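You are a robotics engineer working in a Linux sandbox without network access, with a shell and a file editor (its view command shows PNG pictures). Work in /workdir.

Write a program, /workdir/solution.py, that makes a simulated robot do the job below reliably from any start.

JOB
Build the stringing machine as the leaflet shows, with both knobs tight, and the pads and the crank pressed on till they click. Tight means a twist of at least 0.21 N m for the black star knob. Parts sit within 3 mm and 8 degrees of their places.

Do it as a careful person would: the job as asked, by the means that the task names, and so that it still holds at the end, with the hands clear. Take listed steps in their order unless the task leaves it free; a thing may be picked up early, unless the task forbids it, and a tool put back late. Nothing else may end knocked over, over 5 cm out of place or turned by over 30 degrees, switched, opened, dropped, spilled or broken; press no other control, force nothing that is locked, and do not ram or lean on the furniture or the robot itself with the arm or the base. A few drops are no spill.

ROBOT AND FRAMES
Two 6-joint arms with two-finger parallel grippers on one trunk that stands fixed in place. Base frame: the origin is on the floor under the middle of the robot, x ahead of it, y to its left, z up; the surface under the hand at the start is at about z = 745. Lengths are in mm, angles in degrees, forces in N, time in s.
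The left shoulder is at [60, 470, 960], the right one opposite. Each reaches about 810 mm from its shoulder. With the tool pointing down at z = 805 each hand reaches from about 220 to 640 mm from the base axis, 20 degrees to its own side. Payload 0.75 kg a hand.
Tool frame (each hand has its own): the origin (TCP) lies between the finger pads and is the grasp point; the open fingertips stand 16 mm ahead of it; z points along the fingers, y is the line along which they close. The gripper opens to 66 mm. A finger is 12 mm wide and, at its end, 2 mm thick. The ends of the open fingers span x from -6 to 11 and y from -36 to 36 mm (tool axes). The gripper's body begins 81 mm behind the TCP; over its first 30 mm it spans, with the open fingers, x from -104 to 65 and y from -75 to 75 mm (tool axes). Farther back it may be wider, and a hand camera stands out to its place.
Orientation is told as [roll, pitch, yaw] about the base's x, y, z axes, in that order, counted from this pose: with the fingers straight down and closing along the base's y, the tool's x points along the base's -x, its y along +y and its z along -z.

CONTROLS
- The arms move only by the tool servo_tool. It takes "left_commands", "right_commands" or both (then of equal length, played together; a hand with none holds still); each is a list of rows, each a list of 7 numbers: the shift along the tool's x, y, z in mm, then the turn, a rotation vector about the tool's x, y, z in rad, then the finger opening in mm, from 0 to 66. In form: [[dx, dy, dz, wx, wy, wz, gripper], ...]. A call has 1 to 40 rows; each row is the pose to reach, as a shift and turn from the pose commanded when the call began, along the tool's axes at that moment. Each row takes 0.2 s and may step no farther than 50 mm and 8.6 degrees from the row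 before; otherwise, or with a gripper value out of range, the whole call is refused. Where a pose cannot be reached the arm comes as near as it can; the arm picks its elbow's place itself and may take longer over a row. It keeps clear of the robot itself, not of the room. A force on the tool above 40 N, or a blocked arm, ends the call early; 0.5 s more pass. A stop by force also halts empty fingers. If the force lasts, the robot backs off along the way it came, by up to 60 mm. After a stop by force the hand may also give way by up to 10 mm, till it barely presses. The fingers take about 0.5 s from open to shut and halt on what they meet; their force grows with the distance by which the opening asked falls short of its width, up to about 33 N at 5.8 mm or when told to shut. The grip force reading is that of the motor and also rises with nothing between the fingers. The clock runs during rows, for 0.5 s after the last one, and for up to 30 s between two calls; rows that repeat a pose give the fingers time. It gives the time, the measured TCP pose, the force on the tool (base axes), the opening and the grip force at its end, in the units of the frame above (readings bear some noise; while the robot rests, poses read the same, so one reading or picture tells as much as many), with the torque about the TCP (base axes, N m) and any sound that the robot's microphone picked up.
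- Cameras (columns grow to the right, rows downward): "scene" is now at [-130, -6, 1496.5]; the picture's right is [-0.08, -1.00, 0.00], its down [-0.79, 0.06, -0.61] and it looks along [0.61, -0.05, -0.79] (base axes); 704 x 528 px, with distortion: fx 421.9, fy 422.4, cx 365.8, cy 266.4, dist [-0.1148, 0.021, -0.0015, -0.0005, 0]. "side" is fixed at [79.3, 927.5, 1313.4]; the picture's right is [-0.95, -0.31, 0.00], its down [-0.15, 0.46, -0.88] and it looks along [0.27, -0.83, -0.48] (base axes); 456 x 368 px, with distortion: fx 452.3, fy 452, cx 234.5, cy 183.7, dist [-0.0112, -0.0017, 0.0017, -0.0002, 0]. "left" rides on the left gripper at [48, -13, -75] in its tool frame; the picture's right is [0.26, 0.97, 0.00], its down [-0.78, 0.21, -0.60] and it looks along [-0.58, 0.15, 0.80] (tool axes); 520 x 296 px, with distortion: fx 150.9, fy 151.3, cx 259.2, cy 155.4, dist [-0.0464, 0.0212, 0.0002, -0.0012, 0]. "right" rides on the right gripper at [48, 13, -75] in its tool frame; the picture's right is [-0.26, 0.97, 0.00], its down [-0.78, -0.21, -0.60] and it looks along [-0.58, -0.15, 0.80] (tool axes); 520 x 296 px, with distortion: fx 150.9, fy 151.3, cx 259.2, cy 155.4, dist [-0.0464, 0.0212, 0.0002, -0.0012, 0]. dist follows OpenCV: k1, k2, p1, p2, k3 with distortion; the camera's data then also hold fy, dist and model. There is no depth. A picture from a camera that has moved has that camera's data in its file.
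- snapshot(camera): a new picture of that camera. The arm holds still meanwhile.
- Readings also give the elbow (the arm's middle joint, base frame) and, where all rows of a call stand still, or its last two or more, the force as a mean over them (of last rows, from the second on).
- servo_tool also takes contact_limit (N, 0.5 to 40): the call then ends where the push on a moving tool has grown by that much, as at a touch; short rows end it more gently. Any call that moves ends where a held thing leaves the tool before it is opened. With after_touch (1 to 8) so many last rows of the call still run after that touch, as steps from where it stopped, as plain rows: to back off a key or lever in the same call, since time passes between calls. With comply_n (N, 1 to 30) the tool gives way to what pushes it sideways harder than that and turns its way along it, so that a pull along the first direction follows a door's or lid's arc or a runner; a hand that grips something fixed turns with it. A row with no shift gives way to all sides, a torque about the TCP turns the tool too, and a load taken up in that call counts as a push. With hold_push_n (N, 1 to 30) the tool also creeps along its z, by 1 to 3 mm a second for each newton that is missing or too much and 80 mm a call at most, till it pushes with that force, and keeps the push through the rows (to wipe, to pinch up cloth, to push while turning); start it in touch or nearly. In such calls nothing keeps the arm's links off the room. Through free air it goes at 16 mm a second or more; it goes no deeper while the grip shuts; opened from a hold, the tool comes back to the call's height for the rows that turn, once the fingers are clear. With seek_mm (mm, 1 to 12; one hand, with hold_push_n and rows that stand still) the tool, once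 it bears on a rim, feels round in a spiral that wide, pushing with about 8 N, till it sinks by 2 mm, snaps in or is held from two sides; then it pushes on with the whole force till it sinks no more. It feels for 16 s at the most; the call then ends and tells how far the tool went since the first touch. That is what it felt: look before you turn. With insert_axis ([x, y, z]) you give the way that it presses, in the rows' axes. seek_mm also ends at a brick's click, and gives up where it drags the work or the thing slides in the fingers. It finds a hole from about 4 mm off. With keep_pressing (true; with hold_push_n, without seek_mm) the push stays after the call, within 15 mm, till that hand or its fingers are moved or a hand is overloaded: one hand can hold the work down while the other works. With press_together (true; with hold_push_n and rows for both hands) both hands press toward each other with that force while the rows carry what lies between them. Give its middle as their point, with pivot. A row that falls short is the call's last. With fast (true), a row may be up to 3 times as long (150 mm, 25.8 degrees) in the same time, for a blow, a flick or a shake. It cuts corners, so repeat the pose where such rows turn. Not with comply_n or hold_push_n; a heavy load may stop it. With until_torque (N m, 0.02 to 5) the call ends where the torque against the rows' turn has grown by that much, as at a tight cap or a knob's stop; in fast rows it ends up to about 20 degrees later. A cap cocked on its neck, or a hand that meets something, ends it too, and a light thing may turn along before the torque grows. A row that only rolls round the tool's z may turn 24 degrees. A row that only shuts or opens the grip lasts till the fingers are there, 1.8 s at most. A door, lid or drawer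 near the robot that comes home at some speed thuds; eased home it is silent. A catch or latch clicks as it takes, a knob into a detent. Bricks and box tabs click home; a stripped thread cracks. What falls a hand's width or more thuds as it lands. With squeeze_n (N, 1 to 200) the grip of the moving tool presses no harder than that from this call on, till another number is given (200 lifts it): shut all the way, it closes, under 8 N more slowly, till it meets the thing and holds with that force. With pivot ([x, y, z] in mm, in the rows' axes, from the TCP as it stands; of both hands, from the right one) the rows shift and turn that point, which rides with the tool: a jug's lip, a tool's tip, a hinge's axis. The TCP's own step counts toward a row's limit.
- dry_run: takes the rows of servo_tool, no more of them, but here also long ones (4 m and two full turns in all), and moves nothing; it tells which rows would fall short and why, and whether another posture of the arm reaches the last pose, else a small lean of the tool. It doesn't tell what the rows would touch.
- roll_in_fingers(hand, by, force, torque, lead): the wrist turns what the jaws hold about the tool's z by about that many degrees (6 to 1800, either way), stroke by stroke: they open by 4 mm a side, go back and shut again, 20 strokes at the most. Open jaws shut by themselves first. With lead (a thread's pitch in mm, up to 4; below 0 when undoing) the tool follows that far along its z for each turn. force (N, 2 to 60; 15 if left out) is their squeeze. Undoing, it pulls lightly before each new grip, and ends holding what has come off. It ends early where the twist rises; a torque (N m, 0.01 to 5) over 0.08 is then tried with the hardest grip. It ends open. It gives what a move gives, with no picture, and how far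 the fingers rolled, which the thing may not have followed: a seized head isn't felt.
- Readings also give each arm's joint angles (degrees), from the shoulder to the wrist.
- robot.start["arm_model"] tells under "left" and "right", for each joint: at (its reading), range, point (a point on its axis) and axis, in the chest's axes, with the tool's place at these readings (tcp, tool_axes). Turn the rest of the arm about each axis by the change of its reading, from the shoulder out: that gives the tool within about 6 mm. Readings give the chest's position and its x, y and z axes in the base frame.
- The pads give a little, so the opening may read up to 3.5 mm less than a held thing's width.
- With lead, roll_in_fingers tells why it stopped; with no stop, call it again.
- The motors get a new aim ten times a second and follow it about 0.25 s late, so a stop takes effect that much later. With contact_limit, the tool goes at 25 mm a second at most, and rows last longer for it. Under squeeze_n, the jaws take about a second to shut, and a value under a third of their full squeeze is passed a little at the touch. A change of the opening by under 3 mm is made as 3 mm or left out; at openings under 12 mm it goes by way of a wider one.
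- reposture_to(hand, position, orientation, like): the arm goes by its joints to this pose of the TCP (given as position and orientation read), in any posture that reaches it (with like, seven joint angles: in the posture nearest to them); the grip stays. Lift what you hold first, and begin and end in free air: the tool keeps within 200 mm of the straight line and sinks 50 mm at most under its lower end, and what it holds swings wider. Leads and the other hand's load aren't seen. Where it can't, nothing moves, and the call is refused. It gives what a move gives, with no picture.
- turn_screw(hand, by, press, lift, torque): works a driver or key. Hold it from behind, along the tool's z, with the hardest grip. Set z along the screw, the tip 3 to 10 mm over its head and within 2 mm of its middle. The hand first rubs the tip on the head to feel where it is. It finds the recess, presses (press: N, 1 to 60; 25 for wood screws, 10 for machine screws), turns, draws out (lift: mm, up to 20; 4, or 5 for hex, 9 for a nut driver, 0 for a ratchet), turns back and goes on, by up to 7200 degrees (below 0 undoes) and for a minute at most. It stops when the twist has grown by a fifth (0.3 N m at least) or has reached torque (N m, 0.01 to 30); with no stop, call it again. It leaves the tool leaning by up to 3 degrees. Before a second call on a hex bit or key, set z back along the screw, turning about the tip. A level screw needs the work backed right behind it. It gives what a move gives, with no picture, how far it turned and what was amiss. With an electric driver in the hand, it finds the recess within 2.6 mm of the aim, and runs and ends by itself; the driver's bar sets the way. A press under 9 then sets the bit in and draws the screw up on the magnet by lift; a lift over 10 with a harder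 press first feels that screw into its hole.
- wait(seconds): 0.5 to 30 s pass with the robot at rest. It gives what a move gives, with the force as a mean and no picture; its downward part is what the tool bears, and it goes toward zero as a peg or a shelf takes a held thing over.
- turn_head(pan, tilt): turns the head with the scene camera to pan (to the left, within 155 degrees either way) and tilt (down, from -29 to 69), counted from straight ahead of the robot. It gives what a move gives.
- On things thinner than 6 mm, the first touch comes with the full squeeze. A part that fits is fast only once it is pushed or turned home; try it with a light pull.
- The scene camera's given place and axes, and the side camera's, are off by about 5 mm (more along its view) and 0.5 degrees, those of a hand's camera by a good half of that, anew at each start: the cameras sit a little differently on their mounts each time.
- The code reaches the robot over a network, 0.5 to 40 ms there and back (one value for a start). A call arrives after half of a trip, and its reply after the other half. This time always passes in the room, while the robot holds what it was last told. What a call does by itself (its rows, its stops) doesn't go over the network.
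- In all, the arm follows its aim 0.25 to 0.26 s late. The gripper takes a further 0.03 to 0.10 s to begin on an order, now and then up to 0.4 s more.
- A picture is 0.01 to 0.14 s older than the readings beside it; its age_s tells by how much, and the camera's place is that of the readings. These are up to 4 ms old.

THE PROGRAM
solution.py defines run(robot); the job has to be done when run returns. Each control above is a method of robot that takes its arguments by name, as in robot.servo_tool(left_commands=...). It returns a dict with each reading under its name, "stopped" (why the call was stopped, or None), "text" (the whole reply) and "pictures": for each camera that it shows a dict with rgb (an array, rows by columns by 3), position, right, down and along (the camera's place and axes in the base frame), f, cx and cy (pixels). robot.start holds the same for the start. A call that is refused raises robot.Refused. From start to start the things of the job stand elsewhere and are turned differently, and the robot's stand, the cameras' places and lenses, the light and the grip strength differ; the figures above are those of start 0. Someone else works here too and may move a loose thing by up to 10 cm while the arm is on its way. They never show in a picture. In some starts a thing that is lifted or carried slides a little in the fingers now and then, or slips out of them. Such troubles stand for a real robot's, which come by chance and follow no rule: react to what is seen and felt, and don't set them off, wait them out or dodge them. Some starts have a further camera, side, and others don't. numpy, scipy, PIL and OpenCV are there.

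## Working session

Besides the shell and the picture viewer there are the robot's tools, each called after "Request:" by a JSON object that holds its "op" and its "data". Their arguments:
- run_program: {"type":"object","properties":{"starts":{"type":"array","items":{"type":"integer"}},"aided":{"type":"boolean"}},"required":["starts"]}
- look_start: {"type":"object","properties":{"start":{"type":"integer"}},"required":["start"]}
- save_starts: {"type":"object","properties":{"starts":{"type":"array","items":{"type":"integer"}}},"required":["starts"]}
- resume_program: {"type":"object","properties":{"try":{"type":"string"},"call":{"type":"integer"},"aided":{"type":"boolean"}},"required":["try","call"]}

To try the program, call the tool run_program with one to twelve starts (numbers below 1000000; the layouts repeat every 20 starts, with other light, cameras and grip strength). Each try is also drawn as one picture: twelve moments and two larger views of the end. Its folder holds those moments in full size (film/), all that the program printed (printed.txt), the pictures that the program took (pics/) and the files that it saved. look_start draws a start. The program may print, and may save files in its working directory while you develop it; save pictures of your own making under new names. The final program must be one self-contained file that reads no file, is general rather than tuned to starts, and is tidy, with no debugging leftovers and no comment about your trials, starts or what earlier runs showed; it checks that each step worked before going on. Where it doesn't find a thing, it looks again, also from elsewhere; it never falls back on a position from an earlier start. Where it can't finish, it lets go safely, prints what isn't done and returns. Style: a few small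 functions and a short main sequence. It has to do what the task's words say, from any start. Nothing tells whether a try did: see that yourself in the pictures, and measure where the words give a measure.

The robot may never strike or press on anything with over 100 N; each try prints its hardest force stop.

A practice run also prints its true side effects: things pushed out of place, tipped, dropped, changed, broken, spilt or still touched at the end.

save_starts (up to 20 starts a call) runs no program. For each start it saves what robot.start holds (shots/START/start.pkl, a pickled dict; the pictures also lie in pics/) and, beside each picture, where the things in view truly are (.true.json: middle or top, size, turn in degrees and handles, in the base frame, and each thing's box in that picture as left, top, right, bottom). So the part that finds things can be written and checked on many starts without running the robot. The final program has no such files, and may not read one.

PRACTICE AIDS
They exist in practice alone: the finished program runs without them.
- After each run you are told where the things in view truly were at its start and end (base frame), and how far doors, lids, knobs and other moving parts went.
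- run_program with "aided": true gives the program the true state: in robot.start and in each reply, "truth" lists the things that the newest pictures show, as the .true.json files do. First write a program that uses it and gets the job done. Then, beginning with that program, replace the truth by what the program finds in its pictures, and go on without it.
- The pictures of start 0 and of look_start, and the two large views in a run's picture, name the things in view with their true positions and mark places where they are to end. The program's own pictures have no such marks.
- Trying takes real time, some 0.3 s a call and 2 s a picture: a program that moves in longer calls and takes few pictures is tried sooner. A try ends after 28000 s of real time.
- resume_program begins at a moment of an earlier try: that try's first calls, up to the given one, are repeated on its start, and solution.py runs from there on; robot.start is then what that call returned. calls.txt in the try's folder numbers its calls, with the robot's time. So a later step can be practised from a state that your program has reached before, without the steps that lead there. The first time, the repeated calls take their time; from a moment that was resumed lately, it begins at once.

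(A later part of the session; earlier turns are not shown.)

```bash
cd /workdir; cat src/a_geom.py src/b_view.py
```

```text
import itertools

import cv2
import numpy as np
from scipy.spatial import ConvexHull
from scipy.spatial.transform import Rotation

X, Y, Z = np.eye(3)
DEG = np.pi / 180

# ---------------------------------------------------------------- poses (4 x 4 matrices, mm)


def unit(v):
    return v / np.maximum(np.linalg.norm(v, axis=-1, keepdims=True), 1e-12)


def spin(vector):
    return cv2.Rodrigues(np.asarray(vector, float))[0]


def spin_of(matrix):
    return Rotation.from_matrix(matrix[:3, :3]).as_rotvec()


def pose(place=(0, 0, 0), axes=None):
    out = np.eye(4)
    out[:3, 3] = place
    if axes is not None:
        out[:3, :3] = axes
    return out


def flat(x, y, z, yaw=0.0):
    return pose((x, y, z), spin(Z * yaw))


def inverse(p):
    return pose(-p[:3, :3].T @ p[:3, 3], p[:3, :3].T)


def carry(p, points):
    return np.asarray(points, float) @ p[:3, :3].T + p[:3, 3]


def nudged(p, step):
    """The pose shifted by step[:3] and turned about its own origin by step[3:], in outer axes."""
    return pose(p[:3, 3] + step[:3], spin(step[3:]) @ p[:3, :3])


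def shifted(p, shift):
    return pose(p[:3, 3] + shift, p[:3, :3])


def gap_between(p, origin):
    """The step that nudges origin onto p."""
    return np.r_[p[:3, 3] - origin[:3, 3], spin_of(p[:3, :3] @ origin[:3, :3].T)]


def levered(lever):
    """What a step (6 x 6) does at a point that lies a lever away."""
    steps = np.eye(6)
    steps[:3, 3:] = np.cross(np.eye(3), lever).T
    return steps


def yaw_of(p):
    return np.arctan2(p[1, 0], p[0, 0])


def wrapped(angle, period=2 * np.pi):
    return (angle + period / 2) % period - period / 2


# ---------------------------------------------------------------- shapes made of convex solids


def circle(radius, at=(0, 0), sides=32):
    angles = (np.arange(sides) + 0.5) * 2 * np.pi / sides
    return radius * (1 + 3.3 / sides ** 2) * np.c_[np.cos(angles), np.sin(angles)] + at


def oblong(x0, x1, y0, y1):
    return np.array([[x0, y0], [x1, y0], [x1, y1], [x0, y1]], float)


def square(side, at=(0, 0)):
    return oblong(-side / 2, side / 2, -side / 2, side / 2) + at


def level(outline, z):
    return np.c_[outline, np.full(len(outline), float(z))]


def prism(outline, z0, z1):
    return np.r_[level(outline, z0), level(outline, z1)]


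def rod(radius, z0, z1, at=(0, 0), chamfer=0.0):
    sides = 32 if radius > 9.5 else 16
    body = prism(circle(radius, at, sides), z0, z1 - chamfer)
    return np.r_[body, level(circle(radius - chamfer, at, sides), z1)] if chamfer else body


class Shape:
    """Convex solids (point sets) and rims (outline, height, facing) that show as edges."""

    def __init__(self, solids, rims=(), spacing=2.5):
        self.solids, lines = [], []
        for points in solids:
            hull = ConvexHull(points)
            planes = hull.equations[np.unique(hull.equations.round(5) + 0.0, axis=0, return_index=True)[1]]
            middle = (points.min(0) + points.max(0)) / 2
            self.solids.append((planes, middle, np.linalg.norm(points - middle, axis=1).max()))
            for i, (corners, others) in enumerate(zip(hull.simplices, hull.neighbors)):
                for k, j in enumerate(others):
                    n0, n1 = hull.equations[i, :3], hull.equations[j, :3]
                    if i < j and n0 @ n1 < 0.9999:
                        a, b = points[np.delete(corners, k)]
                        lines.append((a, b, n0, n1))
        for outline, z, facing in rims:
            ring = level(outline, z)
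            lines += [(a, b, Z * facing, Z * 0) for a, b in zip(ring, np.roll(ring, -1, 0))]
        samples = []
        for a, b, n0, n1 in lines:
            length = np.linalg.norm(b - a)
            count = int(np.ceil(length / spacing - 0.01)) or 1
            samples += [np.r_[a + (b - a) * (k + 0.5) / count, (b - a) / length, n0, n1, length / count]
                        for k in range(count)]
        samples = np.array(samples)
        self.points, self.tangents, self.n0, self.n1 = np.split(samples[:, :12], 4, axis=1)
        self.lengths = samples[:, 12]
        self.sharp = (self.n0 * self.n1).sum(1) < 0.8
        self.hulls = list(solids)
        self.corners = np.vstack(solids)
        self.middle = (self.corners.min(0) + self.corners.max(0)) / 2
        self.radius = np.linalg.norm(self.corners - self.middle, axis=1).max()

    def facing(self, eye, outline=False):
        """Indices of the edge samples on the outline and, unless only that is asked, those facing the eye."""
        sight = unit(eye - self.points)
        f0, f1 = (sight * self.n0).sum(1), (sight * self.n1).sum(1)
        return np.flatnonzero((self.sharp & (np.maximum(f0, f1) > 0.03) & (not outline)) | (f0 * f1 < 0))

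    def hides(self, eye, points, margin=-0.25):
        """Which points lie behind the shape, grown by margin, as seen from the eye."""
        rays = points - eye
        span = (rays * rays).sum(1)
        hidden = np.zeros(len(points), bool)

        def passing(rows, middle, radius):
            along = np.clip(rays[rows] @ (middle - eye) / span[rows], 0, 1)
            miss = eye + rays[rows] * along[:, None] - middle
            return rows[(miss * miss).sum(1) < (radius + 2 * abs(margin)) ** 2]

        close = passing(np.arange(len(points)), self.middle, self.radius)
        for planes, middle, radius in self.solids if len(close) else ():
            rows = passing(close, middle, radius)
            if len(rows):
                slope = rays[rows] @ planes[:, :3].T
                cut = (margin - planes[:, :3] @ eye - planes[:, 3]) / np.where(slope == 0, 1e-9, slope)
                enter = np.where(slope < 0, cut, 0).max(1)
                leave = np.where(slope >= 0, cut, 1).min(1)
                hidden[rows] |= np.maximum(enter, 0) < np.minimum(leave, 1)
        return hidden

    def distance(self, points, within):
        """How near the nearest of the points comes, if nearer than within; below zero inside."""
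        points = points[np.linalg.norm(points - self.middle, axis=1) < self.radius + within]
        for planes, middle, radius in self.solids if len(points) else ():
            near = points[np.linalg.norm(points - middle, axis=1) < radius + within]
            if len(near):
                within = min(within, (near @ planes[:, :3].T + planes[:, 3]).max(1).min())
        return within


def clearance(bodies, others, within=25.0):
    """The least gap between two sets of bodies, up to within."""
    for a, b in itertools.product(bodies, others):
        between = inverse(b.pose) @ a.pose
        if np.linalg.norm(carry(between, a.shape.middle) - b.shape.middle) < a.shape.radius + b.shape.radius + within:
            within = min(within, b.shape.distance(carry(between, a.shape.points), max(within, 0)))
            within = min(within, a.shape.distance(carry(inverse(between), b.shape.points), max(within, 0)))
    return within


# ---------------------------------------------------------------- pictures and edge fitting


class Body:
    """A shape at a pose. sure (6 x 6) weighs a step away from the pose in guess; None fixes the pose.

    With a parent, guess is told in the parent's frame.
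    """

    def __init__(self, shape, at, sure=None, margin=-0.25):
        self.shape, self.pose, self.guess, self.sure, self.margin = shape, at, at, sure, margin
        self.parent = None


def sureness(shift, turn):
    """The weights for spreads in mm and in degrees, each one value or three."""
    return np.diag(1 / np.r_[np.ones(3) * shift, np.ones(3) * turn * DEG] ** 2)


class View:
    """A picture with its lens and the camera's pose."""

    def __init__(self, picture):
        self.rgb = picture["rgb"]
        self.smooth = cv2.GaussianBlur(self.rgb.astype(np.float32), (0, 0), 0.7)
        self.focal = np.array([picture["f"], picture.get("fy", picture["f"])])
        self.centre = np.array([picture["cx"], picture["cy"]])
        self.dist = np.array(picture.get("dist", np.zeros(5)), float)
        axes = np.array([picture["right"], picture["down"], picture["along"]], float).T
        self.told = pose(picture["position"], Rotation.from_matrix(axes).as_matrix())
        self.pose = self.guess = self.told
        self.sure, self.parent, self.blockers = None, None, []

    def pixels(self, points):
        local = carry(inverse(self.pose), points)
        depth = np.maximum(local[:, 2], 1e-3)
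        x, y = local[:, 0] / depth, local[:, 1] / depth
        k1, k2, p1, p2, k3 = self.dist
        r2 = x * x + y * y
        gain = 1 + r2 * (k1 + r2 * (k2 + r2 * k3))
        bent = np.c_[x * gain + 2 * p1 * x * y + p2 * (r2 + 2 * x * x),
                     y * gain + 2 * p2 * x * y + p1 * (r2 + 2 * y * y)]
        return np.clip(bent * self.focal + self.centre, -1e4, 1e4)

    def rays(self, pixels):
        lens = np.array([[self.focal[0], 0, self.centre[0]], [0, self.focal[1], self.centre[1]], [0, 0, 1]])
        straight = cv2.undistortPointsIter(np.asarray(pixels, float).reshape(-1, 1, 2), lens, self.dist,
                                           None, None, (3, 30, 1e-8)).reshape(-1, 2)
        return np.c_[straight, np.ones(len(straight))] @ self.pose[:3, :3].T

    def on_level(self, pixels, z):
        rays = self.rays(pixels)
        return self.pose[:3, 3] + rays * ((z - self.pose[2, 3]) / rays[:, 2])[:, None]

    def inside(self, pixels, border=3):
        size = np.array(self.rgb.shape[1::-1])
        return ((pixels > border) & (pixels < size - 1 - border)).all(1)

    def colours(self, pixels):
        where = pixels.reshape(len(pixels), -1, 2).astype(np.float32)
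        found = cv2.remap(self.smooth, where, None, cv2.INTER_LINEAR, borderMode=cv2.BORDER_REPLICATE)
        return found.reshape(*pixels.shape[:-1], 3)

    def unhidden(self, points, bodies):
        seen = np.ones(len(points), bool)
        for body in bodies:
            back = inverse(body.pose)
            seen &= ~body.shape.hides(carry(back, self.pose[:3, 3]), carry(back, points), body.margin)
        return seen


class Edges:
    """The edge samples of some bodies that a view shows, and the picture's edges near them."""

    def __init__(self, view, bodies, blockers=(), outline=False):
        self.view, self.bodies = view, bodies
        picks = [body.shape.facing(carry(inverse(body.pose), view.pose[:3, 3]), outline) for body in bodies]
        self.owner = np.concatenate([np.full(len(p), i) for i, p in enumerate(picks)])
        self.index = np.concatenate(picks)
        self.local = np.vstack([b.shape.points[p] for b, p in zip(bodies, picks)])
        steps = np.vstack([b.shape.tangents[p] * b.shape.lengths[p, None] @ b.pose[:3, :3].T
                           for b, p in zip(bodies, picks)])
        points = self.points()
        self.at = view.pixels(points)
        along = (view.pixels(points + 0.1 * steps) - self.at) * 10
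        self.normal = unit(along[:, ::-1] * [1, -1])
        self.weight = np.minimum(np.linalg.norm(along, axis=1) / 3, 1)
        self.keep(view.inside(self.at))
        self.keep(view.unhidden(self.points(), [*bodies, *blockers, *view.blockers]))

    def keep(self, rows):
        for name in ("owner", "index", "local", "at", "normal", "weight"):
            setattr(self, name, getattr(self, name)[rows])

    def points(self):
        poses = np.array([body.pose for body in self.bodies])[self.owner]
        return np.einsum("nij,nj->ni", poses[:, :3, :3], self.local) + poses[:, :3, 3]

    def search(self, reach):
        """Notes each step in colour along the samples' normals, within reach pixels."""
        offsets = np.arange(-np.ceil(reach) - 1.5, np.ceil(reach) + 1.6, 0.5)
        line = self.at[:, None] + self.normal[:, None] * offsets[:, None]
        beside = (self.normal[:, ::-1] * [1, -1])[:, None]
        colours = sum(self.view.colours(line + beside * k) for k in (-1, 0, 1)) / 3
        slope = np.linalg.norm(colours[:, 2:] - colours[:, :-2], axis=2)
        slope /= np.sqrt(colours[:, 1:-1].mean(2) / 150 + 0.25)
        low, mid, high = slope[:, :-2], slope[:, 1:-1], slope[:, 2:]
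        self.found = offsets[2:-2] + 0.25 * (low - high) / np.minimum(low - 2 * mid + high, -1e-6)
        self.strength = np.where((mid > low) & (mid >= high), np.clip((mid - 3) / 12, 0, 1), 0)
        self.strength *= np.sqrt(mid / (slope.max(1, keepdims=True) + 1e-6))
        self.found = np.where(self.strength > 0, self.found, 0)

    def misfit(self, points, tolerance):
        """Each sample's distance from its likeliest edge in pixels, and the trust in that edge."""
        moved = ((self.view.pixels(points) - self.at) * self.normal).sum(1)
        apart = self.found - moved[:, None]
        trust = self.strength / (1 + (apart / tolerance) ** 2) ** 2
        rows, best = np.arange(len(points)), trust.argmax(1)
        return apart[rows, best], trust[rows, best]

    def slopes(self, points):
        """How each sample's pixel moves along its normal for a shift of its point."""
        axes = self.view.pose[:3, :3]
        local = (points - self.view.pose[:3, 3]) @ axes
        scaled = self.normal * self.view.focal / local[:, 2:]
        return np.c_[scaled, -(scaled * local[:, :2]).sum(1) / local[:, 2]] @ axes.T


def equations(found, free, tolerance, arm):
    """The normal equations of the edges for a step of each free thing and, last, of the arm's errors."""
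    slots = {id(thing): slice(6 * k, 6 * k + 6) for k, thing in enumerate(free)}
    size = 6 * len(free) + (len(arm.errors) if arm else 0)
    weights, pull = np.zeros((size, size)), np.zeros(size)
    for edges in found:
        points, view = edges.points(), edges.view
        apart, trust = edges.misfit(points, tolerance)
        slopes, effect = edges.slopes(points), np.zeros((len(points), size))
        for thing, share in [(view, -1)] + [(b, edges.owner[:, None] == k) for k, b in enumerate(edges.bodies)]:
            if id(thing) in slots:
                effect[:, slots[id(thing)]] = share * np.c_[slopes, np.cross(points - thing.pose[:3, 3], slopes)]
        if arm:
            effect[:, 6 * len(free):] = effect[:, slots[id(view)]] @ arm.camera_steps(view.joints)[1]
        weighed = effect.T * (trust * edges.weight / (0.4 + 0.4 * tolerance ** 2))
        weights, pull = weights + weighed @ effect, pull + weighed @ apart
    for thing in free:
        effect, guess = np.zeros((6, size)), thing.parent.pose @ thing.guess if thing.parent else thing.guess
        effect[:, slots[id(thing)]] = np.eye(6)
        if id(thing.parent) in slots:
            effect[:, slots[id(thing.parent)]] = -levered(guess[:3, 3] - thing.parent.pose[:3, 3])
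        weighed = effect.T @ thing.sure
        weights, pull = weights + weighed @ effect, pull - weighed @ gap_between(thing.pose, guess)
    if arm:
        weights[6 * len(free):, 6 * len(free):] += np.diag(ERROR_SPREADS ** -2)
        pull[6 * len(free):] -= arm.errors * ERROR_SPREADS ** -2
    return weights, pull


def fit(views, bodies, blockers=(), reaches=(4, 2.5, 1.5), outline=False, arm=None, still=False):
    """Moves the free bodies, the free views unless still, and the arm's errors till model and pictures agree.

    Gives the covariance of all that was free.
    """
    free = [thing for thing in (*bodies, *(() if still else views)) if thing.sure is not None]
    for reach in reaches:
        found = [edges for edges in (Edges(view, bodies, blockers, outline) for view in views) if len(edges.at)]
        for edges in found:
            edges.search(reach)
        for tolerance in (0.7 * reach, 0.5 * reach, 0.35 * reach):
            weights, pull = equations(found, free, tolerance, arm)
            step = np.linalg.solve(weights, pull)
            for k, thing in enumerate(free):
                thing.pose = nudged(thing.pose, step[6 * k:6 * k + 6])
            if arm:
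                arm.correct(step[6 * len(free):], views)
    return np.linalg.inv(weights)


def agreement(views, bodies, blockers=()):
    """The length of model edge that the pictures bear out, and the length in view, in steps of 3 pixels."""
    borne, shown = 0.0, 1e-6
    for view in views:
        edges = Edges(view, bodies, blockers)
        if len(edges.at):
            edges.search(1.5)
            borne += edges.misfit(edges.points(), 1.2)[1] @ edges.weight
            shown += edges.weight.sum()
    return borne, shown
```

```bash
cd /workdir; cat src/c_kin.py src/d_shapes.py src/e_arm.py
```

```text
# ---------------------------------------------------------------- the arms' kinematics

HAND_LENGTH = 199.7
LINKS = np.array([[0, 0, 0], [60, 0, 300], [0, 0, 0], [0, 0, 300], [0, 0, 0], [0, 0, HAND_LENGTH]])
JOINT_RANGE = np.array([[-175, -104, 2, -175, -105, -175], [175, 70, 178, 175, 126, 175]]) * DEG
POINTING_DOWN = np.diag([-1.0, 1, -1])


def shoulder(side):
    """side is 1 for the left arm and -1 for the right."""
    return np.array([60, 470 * side, 960.0])


def chain(side, joints):
    """The tool's pose, and each joint's axis and a point on it."""
    axes, points, turn, place = [], [], np.eye(3), shoulder(side)
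    for axis, angle, link in zip((-side * Z, Y, Y, -side * Z, Y, -side * Z), joints, LINKS):
        axes.append(turn @ axis)
        points.append(place)
        turn = turn @ spin(axis * angle)
        place = place + turn @ link
    return pose(place, turn), np.array(axes), np.array(points)


def joints_for(side, tool):
    """The elbow-up joint angles for a tool pose, or for a stack of them; out of reach, those of the stretched arm."""
    x, y, z = np.moveaxis(tool[..., :3, 3] - HAND_LENGTH * tool[..., :3, 2] - shoulder(side), -1, 0)
    azimuth, reach = np.arctan2(y, x), np.hypot(x, y)
    upper, crook = np.hypot(60, 300), np.arctan2(60, 300)
    bend = np.arccos(np.clip((reach ** 2 + z ** 2 - upper ** 2 - 300 ** 2) / (600 * upper), -1, 1))
    lift = np.arctan2(reach, z) - np.arctan2(300 * np.sin(bend), upper + 300 * np.cos(bend))
    ca, sa, cp, sp = np.cos(azimuth), np.sin(azimuth), np.cos(lift + bend), np.sin(lift + bend)
    forearm = np.stack([cp * ca, cp * sa, -sp, -sa, ca, 0 * ca, sp * ca, sp * sa, cp], -1).reshape(*x.shape, 3, 3)
    rest = forearm @ tool[..., :3, :3]
    return np.stack([-side * azimuth, lift - crook, bend + crook, -side * np.arctan2(rest[..., 1, 2], rest[..., 0, 2]),
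                     np.arccos(np.clip(rest[..., 2, 2], -1, 1)), -side * np.arctan2(rest[..., 2, 1], -rest[..., 2, 0])], -1)


def joint_steps(side, joints, point):
    """The step (6 x 6) that a point riding with the hand makes for each joint's turn."""
    _, axes, points = chain(side, joints)
    return np.c_[np.cross(axes, point - points), axes].T


def pose_as_read(position, orientation):
    return pose(position, Rotation.from_euler("xyz", orientation, degrees=True).as_matrix() @ POINTING_DOWN)


def camera_mount(side):
    axes = np.array([[side * 0.256, 0.9667, 0], [-0.7755, side * 0.2053, -0.597], [-0.5772, side * 0.1528, 0.8022]])
    return pose((48, -13 * side, -75), Rotation.from_matrix(axes.T).as_matrix())


# ---------------------------------------------------------------- the things of the job

TABLE = 745.0
BOARD = 9.0
DECK = 33.7
BUSH, SPINDLE, POST = (60, 0), (236.5, 0), 150
FORK_PINS = ((42, 70), (42, -70))

SLAB = prism(oblong(-165, 273.7, -59.4, 59.4), 3, DECK)
BASE = Shape(
    [SLAB, rod(7.8, DECK, DECK + 36), rod(10.7, DECK, DECK + 12, BUSH), rod(23.3, DECK, DECK + 6, SPINDLE),
     rod(15.3, DECK, DECK + 46, SPINDLE), rod(5.4, DECK, DECK + 89.5, SPINDLE),
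     prism(square(8, SPINDLE), DECK + 89.5, DECK + 100)],
    [(circle(4.3, BUSH, 16), DECK + 12, 1)]
    + [(circle(3.1, (x, y), 8), DECK + 0.5, 1) for x in (-146, 173.3) for y in (-44.8, 44.8)], spacing=4)
BOARDS = {1: Shape([prism(oblong(-165, 165, -99.7, 99.7), 0, BOARD)], spacing=6),
          -1: Shape([prism(oblong(-165, 165, -104.7, 104.7), 0, BOARD)], spacing=6)}


def through(outline, height):
    return [(outline, height, 1), (outline, 0, -1)]


def fork_arm(pin):
    way = unit(np.array([36, np.sign(pin[1]) * 50]))
    turns = np.linspace(-90, 90, 7) * DEG
    tip = pin + np.outer(np.cos(turns), way * 10.5) + np.outer(np.sin(turns), way[::-1] * [12, -12])
    return prism(np.r_[tip, np.array([[-8, 20], [17, 20]]) * np.sign(pin)], 0, 9.2)


RING = Shape([rod(27, 0, 12)], through(circle(8.3), 12))
BAR = Shape([prism(oblong(-170, 170, -24, 24), 0, 14)]
            + [solid for x in (-POST, POST) for solid in (prism(square(11.7, (x, 0)), 14, 67), rod(3.6, 67, 82, (x, 0)))],
            through(circle(8.3), 14) + through(circle(4.3, (60, 0), 16), 14) + through(circle(4.3, (-60, 0), 16), 14),
            spacing=3)
PIN = Shape([rod(10, 22.3, 42, chamfer=1.1), rod(3.8, 0, 22.3)])
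TOWER = Shape([prism(square(40), 0, 45)], through(square(13), 45))
FORK = Shape([prism(square(39.8), 0, 9.2), prism(oblong(-36, -20, -14, 14), 0, 9.2)]
             + [solid for pin in FORK_PINS for solid in (fork_arm(pin), rod(3.7, 9.2, 22, pin))], through(square(13), 9.2))
KNOB = Shape([prism(circle(14.3, sides=6), 5.6, 21.9), rod(8.9, 0, 5.6)], [(circle(3.7, sides=16), 0, -1)])
PAD = Shape([rod(9, 0, 20, chamfer=1.4)], [(circle(4, sides=16), 0, -1)])
WHEEL = Shape([rod(26, 0, 10.2)], through(circle(6.6, sides=16), 10.2))
DRUM = Shape([rod(22, 0, 4), rod(15, 4, 30), rod(22, 30, 34)], through(circle(6.1, sides=16), 34))
CRANK = Shape([prism(square(21.6), 0, 12.3), prism(oblong(10.8, 59.6, -6.5, 6.5), 0, 9.5), rod(8, 9.5, 40, (50, 0), 1.3)],
              through(square(9), 12.3))
HOLDER = Shape([rod(10.6, 0, 23.7)], [(circle(5.7, sides=16), 23.7, 1)])

FINGER = np.array([[10.5, 0, 16], [1, 0, 16], [10.5, 2, 16], [1, 2, 16], [27, 0, -42], [27, 10, -42], [-20, 0, -50],
                   [-20, 18, -50], [20, 20, -40]])
KNUCKLE = np.array([[x, y, z] for y in (0, 26) for x, z in
                    ((29, -46), (31, -52), (28, -58), (22, -81), (-24, -81), (-24, -50), (24, -42))])
FINGERS = {side: Shape([FINGER * [1, side, 1], KNUCKLE * [1, side, 1]], spacing=4) for side in (1, -1)}
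HOUSING = Shape([prism(oblong(-30, 30, -75, 75), -104, -81), prism(oblong(-32, 32, -40, 40), -225, -104),
                 prism(oblong(30, 65, -28, 28), -100, -66),
                 np.array([[x, y, z] for y in (-23, 23) for x, z in ((-30, -100), (-103, -94), (-113, -117), (-74, -137), (-30, -125))])],
                spacing=6)
PLATE = Shape([prism(oblong(-100, 181, -630, 630), 700, 834)], spacing=12)
LEAFLET = Shape([np.array([[x, y, z] for x in (-170, 320) for y, z in ((165, 0), (265, 290), (400, 0))])], spacing=12)


# ---------------------------------------------------------------- an arm that learns its own errors

OPEN = 66.0
FRICTION = np.array([0.3, 0.55, 0.4, 0.15, 0.15, 0.25]) * DEG
STIFFNESS = np.array([75, 220, 210, 55, 92, 55])
ERROR_SPREADS = np.r_[[2.5 * DEG] * 6, 9, 9, 7, [0.5 * DEG] * 3, [2.5] * 3, [0.4 * DEG] * 3]


def sag(side, joints, load=0.0):
    """How far the soft joints give way under the arm's own weight and a load in N."""
    tool, axes, points = chain(side, joints)
    out = (points - points[0])[:, :2] @ [np.cos(joints[0]), -side * np.sin(joints[0])]
    torques = (np.cross(tool[:3, 3] - points, -Z * load) * axes).sum(1) / 1000
    return np.array([0, out[4] / 400, (out[4] - out[2]) / 545, 0, 0, 0]) * DEG + torques / STIFFNESS


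class Arm:
    """One arm. Tool poses are true ones, in the frame in which the table and the machine's base are placed.

    errors holds the joints' offsets, the step of the arm's foot and the step of the camera on its mount.
    """

    def __init__(self, robot, name):
        self.robot, self.name, self.side = robot, name, 1 if name == "left" else -1
        self.errors = np.zeros(18)
        self.opening, self.way, self.trim = OPEN, np.ones(6), np.zeros(6)
        self.held, self.in_hand, self.load, self.other = None, None, 0.0, None
        self.note(robot.start)
        self.aim = self.joints
        camera = chain(self.side, self.joints)[0] @ camera_mount(self.side)
        self.picture_offset = np.array(robot.start["pictures"][name]["position"]) - camera[:3, 3]

    def note(self, reply):
        self.reply = reply
        self.joints = joints_for(self.side, pose_as_read(self.reading("position"), self.reading("orientation")))
        self.gap = self.reading("finger_gap")

    def reading(self, what):
        return self.reply[f"{self.name}_{what}"]

    def foot(self):
        place = pose(shoulder(self.side))
        return nudged(place, self.errors[6:12]) @ inverse(place)

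    def mount(self):
        return nudged(camera_mount(self.side), self.errors[12:])

    def tool(self, joints=None):
        return self.foot() @ chain(self.side, (self.joints if joints is None else joints) + self.errors[:6])[0]

    def joints_to(self, tool):
        return joints_for(self.side, inverse(self.foot()) @ tool) - self.errors[:6]

    def camera_steps(self, joints):
        """The camera's pose, and its step (6 x 18) for each of the errors."""
        tool = self.tool(joints)
        camera = tool @ self.mount()
        foot = levered(camera[:3, 3] - shoulder(self.side))
        turns = joint_steps(self.side, joints + self.errors[:6], camera[:3, 3] - self.errors[6:9])
        return camera, np.c_[turns, foot, np.kron(np.eye(2), tool[:3, :3])]

    def look(self):
        view = View(self.robot.snapshot(camera=self.name)["pictures"][self.name])
        view.joints = joints_for(self.side, shifted(view.told, -self.picture_offset) @ inverse(camera_mount(self.side)))
        view.gap = self.gap
        self.place_view(view)
        return view

    def place_view(self, view, rest=np.zeros(6)):
        """Sets the view's pose by what the arm has learnt, but for the step in rest."""
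        view.tool = self.tool(view.joints)
        view.guess, view.sure = view.tool @ self.mount(), sureness(0.4, 0.12)
        view.pose = nudged(view.guess, rest)
        view.blockers = [Body(FINGERS[s], view.tool @ pose((0, s * view.gap / 2, 0)), margin=2.5) for s in (1, -1)]

    def correct(self, step, views):
        self.errors = self.errors + step
        for view in views:
            self.place_view(view, gap_between(view.pose, view.guess))

    def send(self, aims, **options):
        """One call of servo_tool through the commanded joint angles in aims, with rows put in where a step is too long."""
        path, start = [self.aim], inverse(chain(self.side, self.aim)[0])
        for aim in aims:
            step = gap_between(chain(self.side, aim)[0], chain(self.side, path[-1])[0])
            count = int(max(np.linalg.norm(step[:3]) / 46, np.linalg.norm(step[3:]) / (8.2 * DEG))) + 1
            path += list(np.linspace(path[-1], aim, count + 1)[1:])
        steps = [start @ chain(self.side, aim)[0] for aim in path[1:]]
        rows = [[*map(float, np.r_[step[:3, 3], spin_of(step), self.opening])] for step in steps]
        self.note(self.robot.servo_tool(**{f"{self.name}_commands": rows}, **options))
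        self.aim = aims[-1]
        self.other.note(self.reply)
        if self.reply["stopped"] or "hold_push_n" in options:
            self.aim = self.joints
        if self.reply["stopped"]:
            self.other.aim = self.other.joints
        return self.reply

    def aims_for(self, path):
        """Commands that lead the joints along the path in spite of sag and friction."""
        aims, last = [], self.joints
        for joints in path:
            moving = abs(joints - last) > 0.2 * DEG
            self.way, last = np.where(moving, np.sign(joints - last), self.way), np.where(moving, joints, last)
            aims.append(joints - sag(self.side, joints, self.load) + self.trim + FRICTION * self.way)
        return aims

    def follow(self, corners, pace=1.0):
        """Goes through the joint angles in corners, gently at both ends. False if it was stopped."""
        corners = np.array([self.joints, *corners])
        lengths = [max(abs(b - a).max() / (6 * DEG), abs(b - a).sum() / (7 * DEG),
                       np.linalg.norm(gap_between(self.tool(b), self.tool(a))[:3]) / 32, 1e-3)
                   for a, b in zip(corners, corners[1:])]
        marks = np.r_[0, np.cumsum(lengths)] / pace
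        count = int(np.ceil(marks[-1])) + 2
        speeds = np.minimum(1, np.minimum(np.arange(count) + 1, count - np.arange(count)) / 2.5)
        times = np.cumsum(speeds) / speeds.sum() * marks[-1]
        aims = self.aims_for(np.array([np.interp(times, marks, column) for column in corners.T]).T)
        for first in range(0, count, 22):
            if self.send(aims[first:first + 22])["stopped"]:
                return False
        return True

    def slide_to(self, tool, pace=0.4):
        """Moves the tool in a straight line."""
        here = self.tool()
        step = gap_between(tool, here)
        count = int(np.linalg.norm(step[:3]) / 25) + 1
        return self.follow([self.joints_to(nudged(here, step * (k + 1) / count)) for k in range(count)], pace)

    def settle(self, tool, within=1.0, coming=-Z, tries=5):
        """Backs off a little and comes again till the tool rests at the pose. Gives the miss in mm."""
        goal = self.joints_to(tool)
        way = np.where(goal - self.joints_to(shifted(tool, -coming * 10)) < -0.05 * DEG, -1, 1)
        for attempt in range(tries + 1):
            step = gap_between(self.tool(), tool)
            miss = np.linalg.norm(step * [1, 1, 0.6, 40, 40, 40])
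            if miss < within or attempt == tries:
                return miss
            error = goal - self.joints
            self.trim = self.trim + error * np.where(abs(error) > 0.35 * DEG, 0.8, 0.4)
            self.send(self.aims_for([goal - way * DEG * back for back in (0.7, 0.7, 0.45, 0.2, 0.0)]))

    def jump_to(self, joints):
        """Goes by the joints in free air, which also makes the commanded pose known again."""
        self.aim, self.trim = joints - sag(self.side, joints, self.load), np.zeros(6)
        tool = chain(self.side, self.aim)[0]
        turns = Rotation.from_matrix(tool[:3, :3] @ POINTING_DOWN).as_euler("xyz", degrees=True)
        self.note(self.robot.reposture_to(hand=self.name, position=tool[:3, 3].tolist(), orientation=turns.tolist(),
                                          like=np.insert(self.aim / DEG, 2, 0).tolist()))

    def fingers_to(self, opening):
        self.opening = opening
        self.send([self.aim] * 2)

    def bear_down(self, force):
        """From a touch, builds up a straight downward push with the spring of the joints."""
        steps = [sag(self.side, self.joints, share * force) - sag(self.side, self.joints) for share in (0.2, 0.45, 0.7, 0.9, 1, 1)]
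        return self.send([self.aim + step for step in steps])

    def seek(self, force, width=4):
        return self.send([self.aim] * 3, hold_push_n=force, seek_mm=width, insert_axis=(-self.tool()[2, :3]).tolist())

    def clicked(self):
        return any(sound in self.reply["text"] for sound in ("snap", "click"))
```

```bash
cd /workdir; cat src/f_base.py src/g_world.py src/h_kinds.py src/i_plan.py
```

```text
# ---------------------------------------------------------------- the machine's base as a landmark


def blue_of(view):
    red, green, blue = np.moveaxis(view.smooth, 2, 0)
    return (blue > 1.12 * red + 2) & (blue > 1.04 * green)


def largest(mask):
    count, labels, stats, _ = cv2.connectedComponentsWithStats(mask.astype(np.uint8))
    return labels == 1 + stats[1:, cv2.CC_STAT_AREA].argmax() if count > 1 else mask


def find_base(view):
    """The base as a scene picture shows it, or None."""
    mask = largest(cv2.morphologyEx(blue_of(view).astype(np.uint8), cv2.MORPH_OPEN, np.ones((5, 5))))
    if mask.sum() < 500:
        return None
    spots = view.on_level(np.argwhere(mask)[::3, ::-1], TABLE + 25)[:, :2]
    middle = spots.mean(0)
    way = np.linalg.eigh(np.cov(spots.T))[1][:, 1]
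    tries = []
    for along in (way, -way):
        base = Body(BASE, flat(*(middle - 57 * along), TABLE, np.arctan2(along[1], along[0])),
                    sureness([20, 20, 0.01], [0.001, 0.001, 5]))
        fit([view], [base], reaches=(9, 6, 4, 2.5, 1.5))
        tries.append((np.divide(*agreement([view], [base])), base.pose))
    share, place = max(tries, key=lambda t: t[0])
    return Body(BASE, place) if share > 0.3 else None


def table_grey(view, base):
    """The table's colour in a picture, taken beside the base and beyond the boards."""
    spots = carry(base.pose, [(x, y, 0) for x in range(-150, 280, 15) for y in (-150, -120, -90, 90, 120, 150)]
                  + [(x, y, 0) for x in (-470, -440, 560, 590) for y in range(-160, 180, 15)])
    pixels = view.pixels(spots)
    seen = view.inside(pixels) & view.unhidden(spots, [base, *view.blockers])
    colours = view.colours(pixels[seen]) if seen.sum() > 5 else view.smooth.reshape(-1, 3)[::50]
    plain = colours[(colours[:, 0] < 1.45 * colours[:, 2]) & (colours[:, 2] < 1.1 * colours[:, 0]) & (colours[:, 1] > 60)]
    return np.median(plain if len(plain) else colours, axis=0)


def wood_of(view, base):
    red, green, blue = np.moveaxis(view.smooth / table_grey(view, base), 2, 0)
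    return (red > 1.45 * blue) & (red < 1.5 * green) & (red > 0.4)


def find_boards(view, base):
    """The two boards at the ends of the base, each anchored at its far inner corner."""
    wood = wood_of(view, base)
    pixels = np.argwhere(cv2.morphologyEx(wood.astype(np.uint8), cv2.MORPH_OPEN, np.ones((3, 3))))[:, ::-1]
    spots = view.on_level(pixels, TABLE + BOARD)[:, :2] - base.pose[:2, 3]
    boards = []
    for side, shape in BOARDS.items():
        near = (abs(spots[:, 0]) < 260) & (abs(spots[:, 1] - (300 if side > 0 else -410)) < 170)
        mask = np.zeros_like(wood)
        mask[pixels[near, 1], pixels[near, 0]] = True
        top = view.on_level(np.argwhere(largest(mask))[:, ::-1], TABLE + BOARD)
        if len(top) > 1000:
            yaw = wrapped(cv2.minAreaRect(top[:, :2].astype(np.float32))[2] * DEG, 90 * DEG)
            corner = np.percentile(top @ spin(Z * yaw) * [1, -side, 1], 99.5, axis=0)
            middle = spin(Z * yaw) @ ((corner - shape.corners.max(0)) * [1, -side, 0])
            boards.append(Body(shape, flat(*middle[:2], TABLE, yaw), sureness([10, 10, 0.01], [0.001, 0.001, 3])))
    if boards:
        fit([view], boards, [base], (6, 4, 2.5, 1.5))
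    return boards


def hand_axes(arm, spot, out=0.0, aside=0.0, roll=0.0):
    """Tool axes over a spot, the fingers leaning out from the shoulder and aside, rolled about them (degrees)."""
    away = spot - shoulder(arm.side)
    return (spin(Z * np.arctan2(away[1], away[0])) @ spin(np.array([aside, -out, 0]) * DEG)
            @ spin(Z * roll * DEG) @ POINTING_DOWN)


def looking(arm, spot, axes, distance):
    """The tool pose with these axes from which the hand camera sees the spot clear of the fingers."""
    sight = unit(np.array([-0.22, 0.06 * arm.side, 1]))
    return pose(spot - axes @ (sight * distance + camera_mount(arm.side)[:3, 3]), axes)


def leeway(joints):
    """How many degrees the joints have left before the ends of their useful ranges."""
    return np.minimum(joints / DEG - [-75, -85, 26, -125, 12, -168], [105, 66, 168, 125, 121, 168] - joints / DEG).min(-1)


def in_reach(arm, tool):
    joints = arm.joints_to(tool)
    return joints if leeway(joints) > 2 else None


def parked(side):
    axes = spin(Z * side * 40 * DEG) @ POINTING_DOWN
    return joints_for(side, pose((275, 650 * side, 1010), axes))


def calibration_views(arm, base, turn):
    """Hand pictures of the base and the nearer board from many sides."""
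    near = np.array([-100, 0, DECK]) if arm.side > 0 else np.array([190, 0, DECK])
    views = []
    for along, across, out, aside, roll, distance in (
            (-190, 70, 15, 10, 90, 270), (-190, -60, -10, -15, 0, 260), (-170, -120, -5, 10, -110, 260),
            (-150, 60, 25, 15, -60, 270), (0, 0, 20, 20, -130, 260), (100, 0, 35, -15, -60, 250),
            (100, 0, 35, 10, 30, 240), (0, 0, 15, -20, 130, 250), (0, 0, 15, 0, 60, 290), (-60, -130, 5, 0, 0, 260)):
        spot = carry(base.pose, near + [arm.side * along, across, 0])
        tools = [looking(arm, spot, hand_axes(arm, spot, lean, aside, roll + turn), distance) for lean in range(out, 60, 5)]
        for joints in [j for j in (in_reach(arm, tool) for tool in tools) if j is not None][:1]:
            arm.follow([joints])
            views.append(arm.look())
    return views


def calibrate(arm, views, base, boards):
    """Fits the arm's errors, first to the blue and wooden patches and then to all edges. Tells if that worked."""
    arm.errors, pictures = np.zeros(18), [view.smooth for view in views]
    for view in views:
        arm.place_view(view)
        patches = np.dstack([wood_of(view, base), np.zeros(view.rgb.shape[:2]), blue_of(view)])
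        view.smooth = cv2.GaussianBlur(patches.astype(np.float32) * 120, (0, 0), 1.0)
    outlines = [Body(Shape([SLAB], spacing=8), base.pose)] + [Body(board.shape, board.pose) for board in boards]
    fit(views, outlines, (), (28, 20, 14, 9, 6), True, arm)
    for view, picture in zip(views, pictures):
        view.smooth = picture
    fit(views, [base, *boards], (), (5, 3.5, 2.5, 2, 1.5), arm=arm)
    return np.median([np.divide(*agreement([view], [base, *boards])) for view in views]) > 0.48


# ---------------------------------------------------------------- the workplace and moves through it


class Setback(Exception):
    """A step did not work out and has to be tried anew."""


def hand_at(tool, opening):
    return [Body(HOUSING, tool)] + [Body(FINGERS[s], tool @ pose((0, s * opening / 2, 0))) for s in (1, -1)]


class World:
    """The arms, the fixed things, and the parts as far as they have been seen."""

    def __init__(self, robot):
        self.robot, self.arms = robot, [Arm(robot, "left"), Arm(robot, "right")]
        self.base, self.boards, self.furniture, self.loose, self.built = None, [], [], [], []
        self.helper, self.other_hand = None, []
        self.arms[0].other, self.arms[1].other = self.arms[::-1]

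    def things(self, without=()):
        return [b for b in (self.base, *self.boards, *self.loose, *self.built) if b not in without]

    def room(self, bodies, without=(), within=25.0):
        """The least gap between the bodies and everything else."""
        lowest = min(carry(body.pose, body.shape.corners)[:, 2].min() for body in bodies)
        return clearance(bodies, self.things(without) + self.furniture + self.other_hand, min(within, lowest - TABLE))

    def moving_with(self, arm, tool):
        return hand_at(tool, arm.opening) + ([Body(arm.held.shape, tool @ arm.in_hand)] if arm.held else [])

    def raised(self, arm, joints, by):
        """The joint angles with the wrist swung up about the shoulder."""
        angle = by / np.linalg.norm(chain(arm.side, joints)[2][4] - shoulder(arm.side))
        lifted = joints + np.array([0, -angle, 0, 0, angle * np.cos(joints[3]), 0])
        return np.clip(lifted, JOINT_RANGE[0] + 7 * DEG, JOINT_RANGE[1] - 7 * DEG)

    def route_room(self, arm, corners, enough):
        least = enough
        for a, b in zip(corners, corners[1:]):
            count = int(abs(b - a).sum() / (5 * DEG)) + 2
            for k in range(1, count):
                least = self.room(self.moving_with(arm, arm.tool(a + (b - a) * k / count)), [arm.held], least)
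        return least

    def travel(self, arm, goal):
        """Takes the arm to the joint angles in goal by the lowest route that keeps clear."""
        for other in self.arms:
            if other not in (arm, self.helper) and abs(other.joints - parked(other.side)).max() > 10 * DEG:
                self.park(other)
        ends = [self.room(self.moving_with(arm, arm.tool(joints)), [arm.held], 28) for joints in (arm.joints, goal)]
        best = None
        for height in (0, 930, 980, 1040, 1100):
            corners = [self.raised(arm, joints, height - arm.tool(joints)[2, 3])
                       for joints in (arm.joints, goal) if arm.tool(joints)[2, 3] < height] + [goal]
            room = self.route_room(arm, [arm.joints, *corners], min(ends))
            if best is None or room > best[0] + 1:
                best = room, corners
            if room >= min(ends) - 1:
                break
        if not arm.follow(best[1], 0.7 if arm.held else 1.0):
            raise Setback(f"the {arm.name} arm was stopped on its way")

    def park(self, arm):
        corners = [self.raised(arm, arm.joints, max(0.0, 1010 - arm.tool()[2, 3])), parked(arm.side)]
        arm.follow(corners)

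    def look_at(self, arm, spot, distance=170, earlier=(), wanted=None, without=()):
        """Takes a hand picture of the spot, along the wanted sight or from another side than the earlier views."""
        others = [unit(spot - view.pose[:3, 3]) for view in earlier]
        choices = []
        for out, aside, roll, far in itertools.product(range(-30, 61, 15), (-36, -18, 0, 18, 36), range(-150, 151, 50), (0, 50)):
            tool = looking(arm, spot, hand_axes(arm, spot, out, aside, roll), distance + far)
            joints = in_reach(arm, tool)
            if joints is not None:
                eye = carry(tool, camera_mount(arm.side)[:3, 3])
                sight = unit(spot - eye)
                cost = abs(joints - arm.joints).max() * 0.3 + far / 60 + 4 * max(0, 0.8 + sight[2])
                cost += sum(12 * max(0, sight @ other - 0.78) for other in others)
                choices.append((cost + (0 if wanted is None else 12 * (1 - sight @ wanted)), joints, tool, eye))
        screens = [b for b in self.things(without) + self.furniture + self.other_hand
                   if b.shape.distance(carry(inverse(b.pose), [spot]), 12) >= 12]
        for _, joints, tool, eye in sorted(choices, key=lambda choice: choice[0]):
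            blocked = any(b.shape.hides(carry(inverse(b.pose), eye), carry(inverse(b.pose), [spot]), 4)[0] for b in screens)
            if not blocked and self.room(self.moving_with(arm, tool), [arm.held]) > 18:
                self.travel(arm, joints)
                return arm.look()
        raise Setback(f"the {arm.name} hand can't look at {spot.round()}")

    def scene(self, pan=0):
        """A picture from the head with the arms out of the way, set right by the base and the boards."""
        self.robot.turn_head(pan=pan, tilt=52)
        view = View(self.robot.snapshot(camera="scene")["pictures"]["scene"])
        if self.base:
            view.sure, view.blockers = sureness(5, 0.5), self.furniture[:1]
            fit([view], [self.base, *self.boards], (), (5, 3, 2, 1.5))
        return view

    def get_bearings(self):
        """Finds the base and the boards and calibrates both arms. Gives the pictures taken."""
        for arm in self.arms:
            arm.jump_to(parked(arm.side))
        for pan in (0, 15, -15, 30, -30):
            view = self.scene(pan)
            self.base = find_base(view)
            if self.base:
                break
        else:
            raise Setback("the machine's base is not to be seen")
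        self.boards = find_boards(view, self.base)
        views = []
        for arm in self.arms:
            taken = []
            for turn in (0, 25, -25):
                taken += calibration_views(arm, self.base, turn)
                self.park(arm)
                if calibrate(arm, taken, self.base, self.boards):
                    break
            else:
                raise Setback(f"the {arm.name} camera's pictures don't fit the base")
            views += taken
        for board in self.boards:
            board.sure = None
        foot = (self.arms[0].errors[6:9] + self.arms[1].errors[6:9]) / 2
        self.furniture = [Body(PLATE, pose(foot)), Body(LEAFLET, self.base.pose)]
        return views


# ---------------------------------------------------------------- kinds of parts and where to take them

PAD_MIDDLE = 2.0
FINGER_TIP = 16.0


def grip_at(spot, across, width, depths, cost=0.0, flips=(1,)):
    """Grips (tool pose in the part's frame, width, cost) that close across a spot, coming from all sides."""
    across = np.array(across, float)
    for flip, angle, (rank, depth) in itertools.product(flips, range(0, 360, 10), enumerate(depths)):
        along = spin(across * angle * DEG) @ -Z
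        axes = np.array([np.cross(across * flip, along), across * flip, along]).T
        yield pose(spot - axes @ [PAD_MIDDLE, 0, FINGER_TIP - depth], axes), width, cost + 0.7 * rank


class Kind:
    """turns is how many times the part looks the same in a full turn; rests are the turns that it can lie in."""

    def __init__(self, name, shape, turns, grips, rests):
        self.name, self.shape, self.turns, self.rests = name, shape, turns, [np.eye(3), *rests]
        own = [Body(shape, np.eye(4))]
        grips = [grip for grip in itertools.chain(*grips) if clearance(hand_at(grip[0], grip[1] + 9), own, 3) > 1.5]
        self.grips, self.widths, self.costs = (np.array(column) for column in zip(*grips))
        self.likes = np.array([flat(0, 0, 0, 2 * np.pi * k / turns) for k in range(turns)])


ROUND, BOTH = 24, (1, -1)
ON_SIDE, ON_HEAD = spin(Y * 90 * DEG), spin(Y * 180 * DEG)
KINDS = {kind.name: kind for kind in (
    Kind("ring", RING, ROUND, [grip_at((0, 0, 6), Y, 54, (4, 2.5, 1))], []),
    Kind("bar", BAR, 2, [grip_at((0, 0, 7), Y, 48, (5, 3.5, 2))], []),
    Kind("pin", PIN, ROUND, [grip_at((0, 0, 32), Y, 20, (9, 7, 4))], [spin(Y * 75 * DEG), ON_HEAD]),
    Kind("tower", TOWER, 4, [grip_at((0, 0, 27), Y, 40, (12, 8))], [ON_SIDE]),
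    Kind("fork", FORK, 1, [grip_at((-8, 0, 4.6), X, 56, (3, 1.5), 0, BOTH),
                           grip_at((-29, 0, 4.6), Y, 28, (3, 1.5), 12, BOTH)], []),
    Kind("knob", KNOB, 6, [grip_at((0, 0, 14), Y, 28, (7, 5)), grip_at((0, 0, 14), X, 32, (7, 5), 6)],
         [ON_SIDE @ spin(Z * 90 * DEG), ON_HEAD]),
    Kind("pad", PAD, ROUND, [grip_at((0, 0, 11), Y, 18, (7, 5, 3))], [ON_SIDE, ON_HEAD]),
    Kind("wheel", WHEEL, ROUND, [grip_at((0, 0, 5), Y, 54, (3.5, 2, 0.5))], []),
    Kind("drum", DRUM, ROUND, [grip_at((0, 0, 17), Y, 44, (15, 12))], [ON_SIDE]),
    Kind("crank", CRANK, 1, [grip_at((0, 0, 6), Y, 22, (4, 2.5), 0, BOTH), grip_at((50, 0, 26), X, 16, (7, 5, 3), 8, BOTH),
                             grip_at((50, 0, 26), Y, 16, (7,), 8, BOTH)],
         [spin(X * 90 * DEG), spin(X * -90 * DEG)]))}


class Part(Body):
    def __init__(self, kind, at):
        super().__init__(kind.shape, at)
        self.kind, self.views = kind, []


# ---------------------------------------------------------------- choosing grips

HAND_CORNERS = np.vstack([carry(body.pose, body.shape.corners) for body in hand_at(np.eye(4), 50)])


class Station:
    """A place for a part in its equally good poses, and the cost of each arm's each grip there.

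    The costs first count the arm's posture only; check adds what the things nearby take of the room.
    """

    def __init__(self, world, part, poses, rise, taking, grips=None):
        self.world, self.part, self.poses, self.rise, self.taking = world, part, poses, rise, taking
        self.tools = poses[:, None] @ (part.kind.grips if grips is None else grips)
        lean = np.degrees(np.arccos(np.clip(-self.tools[..., 2, 2], -1, 1)))
        lowest = (self.tools[..., 2, :3] @ HAND_CORNERS[ConvexHull(HAND_CORNERS).vertices].T).min(-1) + self.tools[..., 2, 3]
        self.costs = np.full((2, *lean.shape), np.inf)
        fair = (lean < 72) & (lowest > TABLE + 0.8)
        for costs, arm in zip(self.costs, world.arms):
            low, high = arm.joints_to(self.tools[fair]), arm.joints_to(self.tools[fair] + pose(Z * rise) - np.eye(4))
            spare = np.minimum(leeway(low), leeway(high))
            strain = np.maximum(0, 1 - spare / 20) ** 2 * 8 + np.maximum(0, 55 - low[:, 2] / DEG) / 8 + abs(low[:, 5]) / 3
            costs[fair] = np.where(spare > 0, strain + (lean[fair] / 22) ** 2, np.inf)
        self.openings = {}

    def check(self, index, width):
        """Finds the best opening for one arm, pose and grip, and charges for a lack of room."""
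        tool, best = self.tools[index[1:]], (np.inf, None)
        for extra, charge in ((18, 0), (12, 1), (7, 4)) if self.taking else ((9, 0),):
            opening = min(width + extra, OPEN)
            housing, *fingers = hand_at(tool, opening)
            wide = self.world.room([housing], [self.part], 16)
            flanks = [Body(finger.shape, shifted(finger.pose, Z * up)) for finger in fingers for up in (3, 12, 24)]
            beside = self.world.room(flanks, [self.part], 3.8) if wide > 4 else 0
            if beside > 1.5 and self.world.room(fingers, [self.part], 1) > 0.6:
                around = clearance(fingers, [b for b in self.world.loose if b is not self.part], 8)
                best = min(best, (charge + (16 - wide) ** 2 / 20 + (3.8 - beside) * 3 + (8 - around) ** 2 / 8, opening))
            if wide <= 4 or best[0] <= charge + 1:
                break
        self.costs[index] += best[0]
        self.openings[index] = best[1]

    def choice(self, arm, grip):
        return arm, int(self.costs[arm, :, grip].argmin()), grip

    def best(self, arms=(0, 1)):
        """The cheapest arm, pose and grip, or None."""
        self.costs[[k for k in (0, 1) if k not in arms]] = np.inf
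        while np.isfinite(self.costs.min()):
            index = tuple(map(int, np.unravel_index(self.costs.argmin(), self.costs.shape)))
            if index in self.openings:
                return index
            self.check(index, self.part.kind.widths[index[2]])


def best_chain(source, goal, stops):
    """The cheapest legs (from, to, arm, grip) that take a part to its goal, set down at stops on the way."""
    kind = source.part.kind
    least = {station: station.costs.min(1) for station in (source, goal, *stops)}
    while True:
        ahead = [(least[goal] + kind.costs, None)]
        for _ in range(2 if stops else 0):
            table = np.array([least[stop] for stop in stops])
            onward = table + (table + ahead[-1][0]).min((1, 2), keepdims=True) + 12
            ahead.append((onward.min(0) + kind.costs / 4, onward.argmin(0)))
        totals = [(least[source] + cost).min() for cost, _ in ahead]
        if np.isinf(min(totals)):
            return np.inf, []
        legs, here = [], source
        for cost, via in ahead[int(np.argmin(totals))::-1]:
            arm, grip = np.unravel_index((least[here] + cost).argmin(), cost.shape)
            legs.append((here, goal if via is None else stops[via[arm, grip]], int(arm), int(grip)))
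            here = legs[-1][1]
        unchecked = [(station, station.choice(*leg[2:])) for leg in legs for station in leg[:2]
                     if station.choice(*leg[2:]) not in station.openings]
        if not unchecked:
            return min(totals), legs
        station, index = unchecked[0]
        station.check(index, kind.widths[index[2]])
        least[station] = station.costs.min(1)
```

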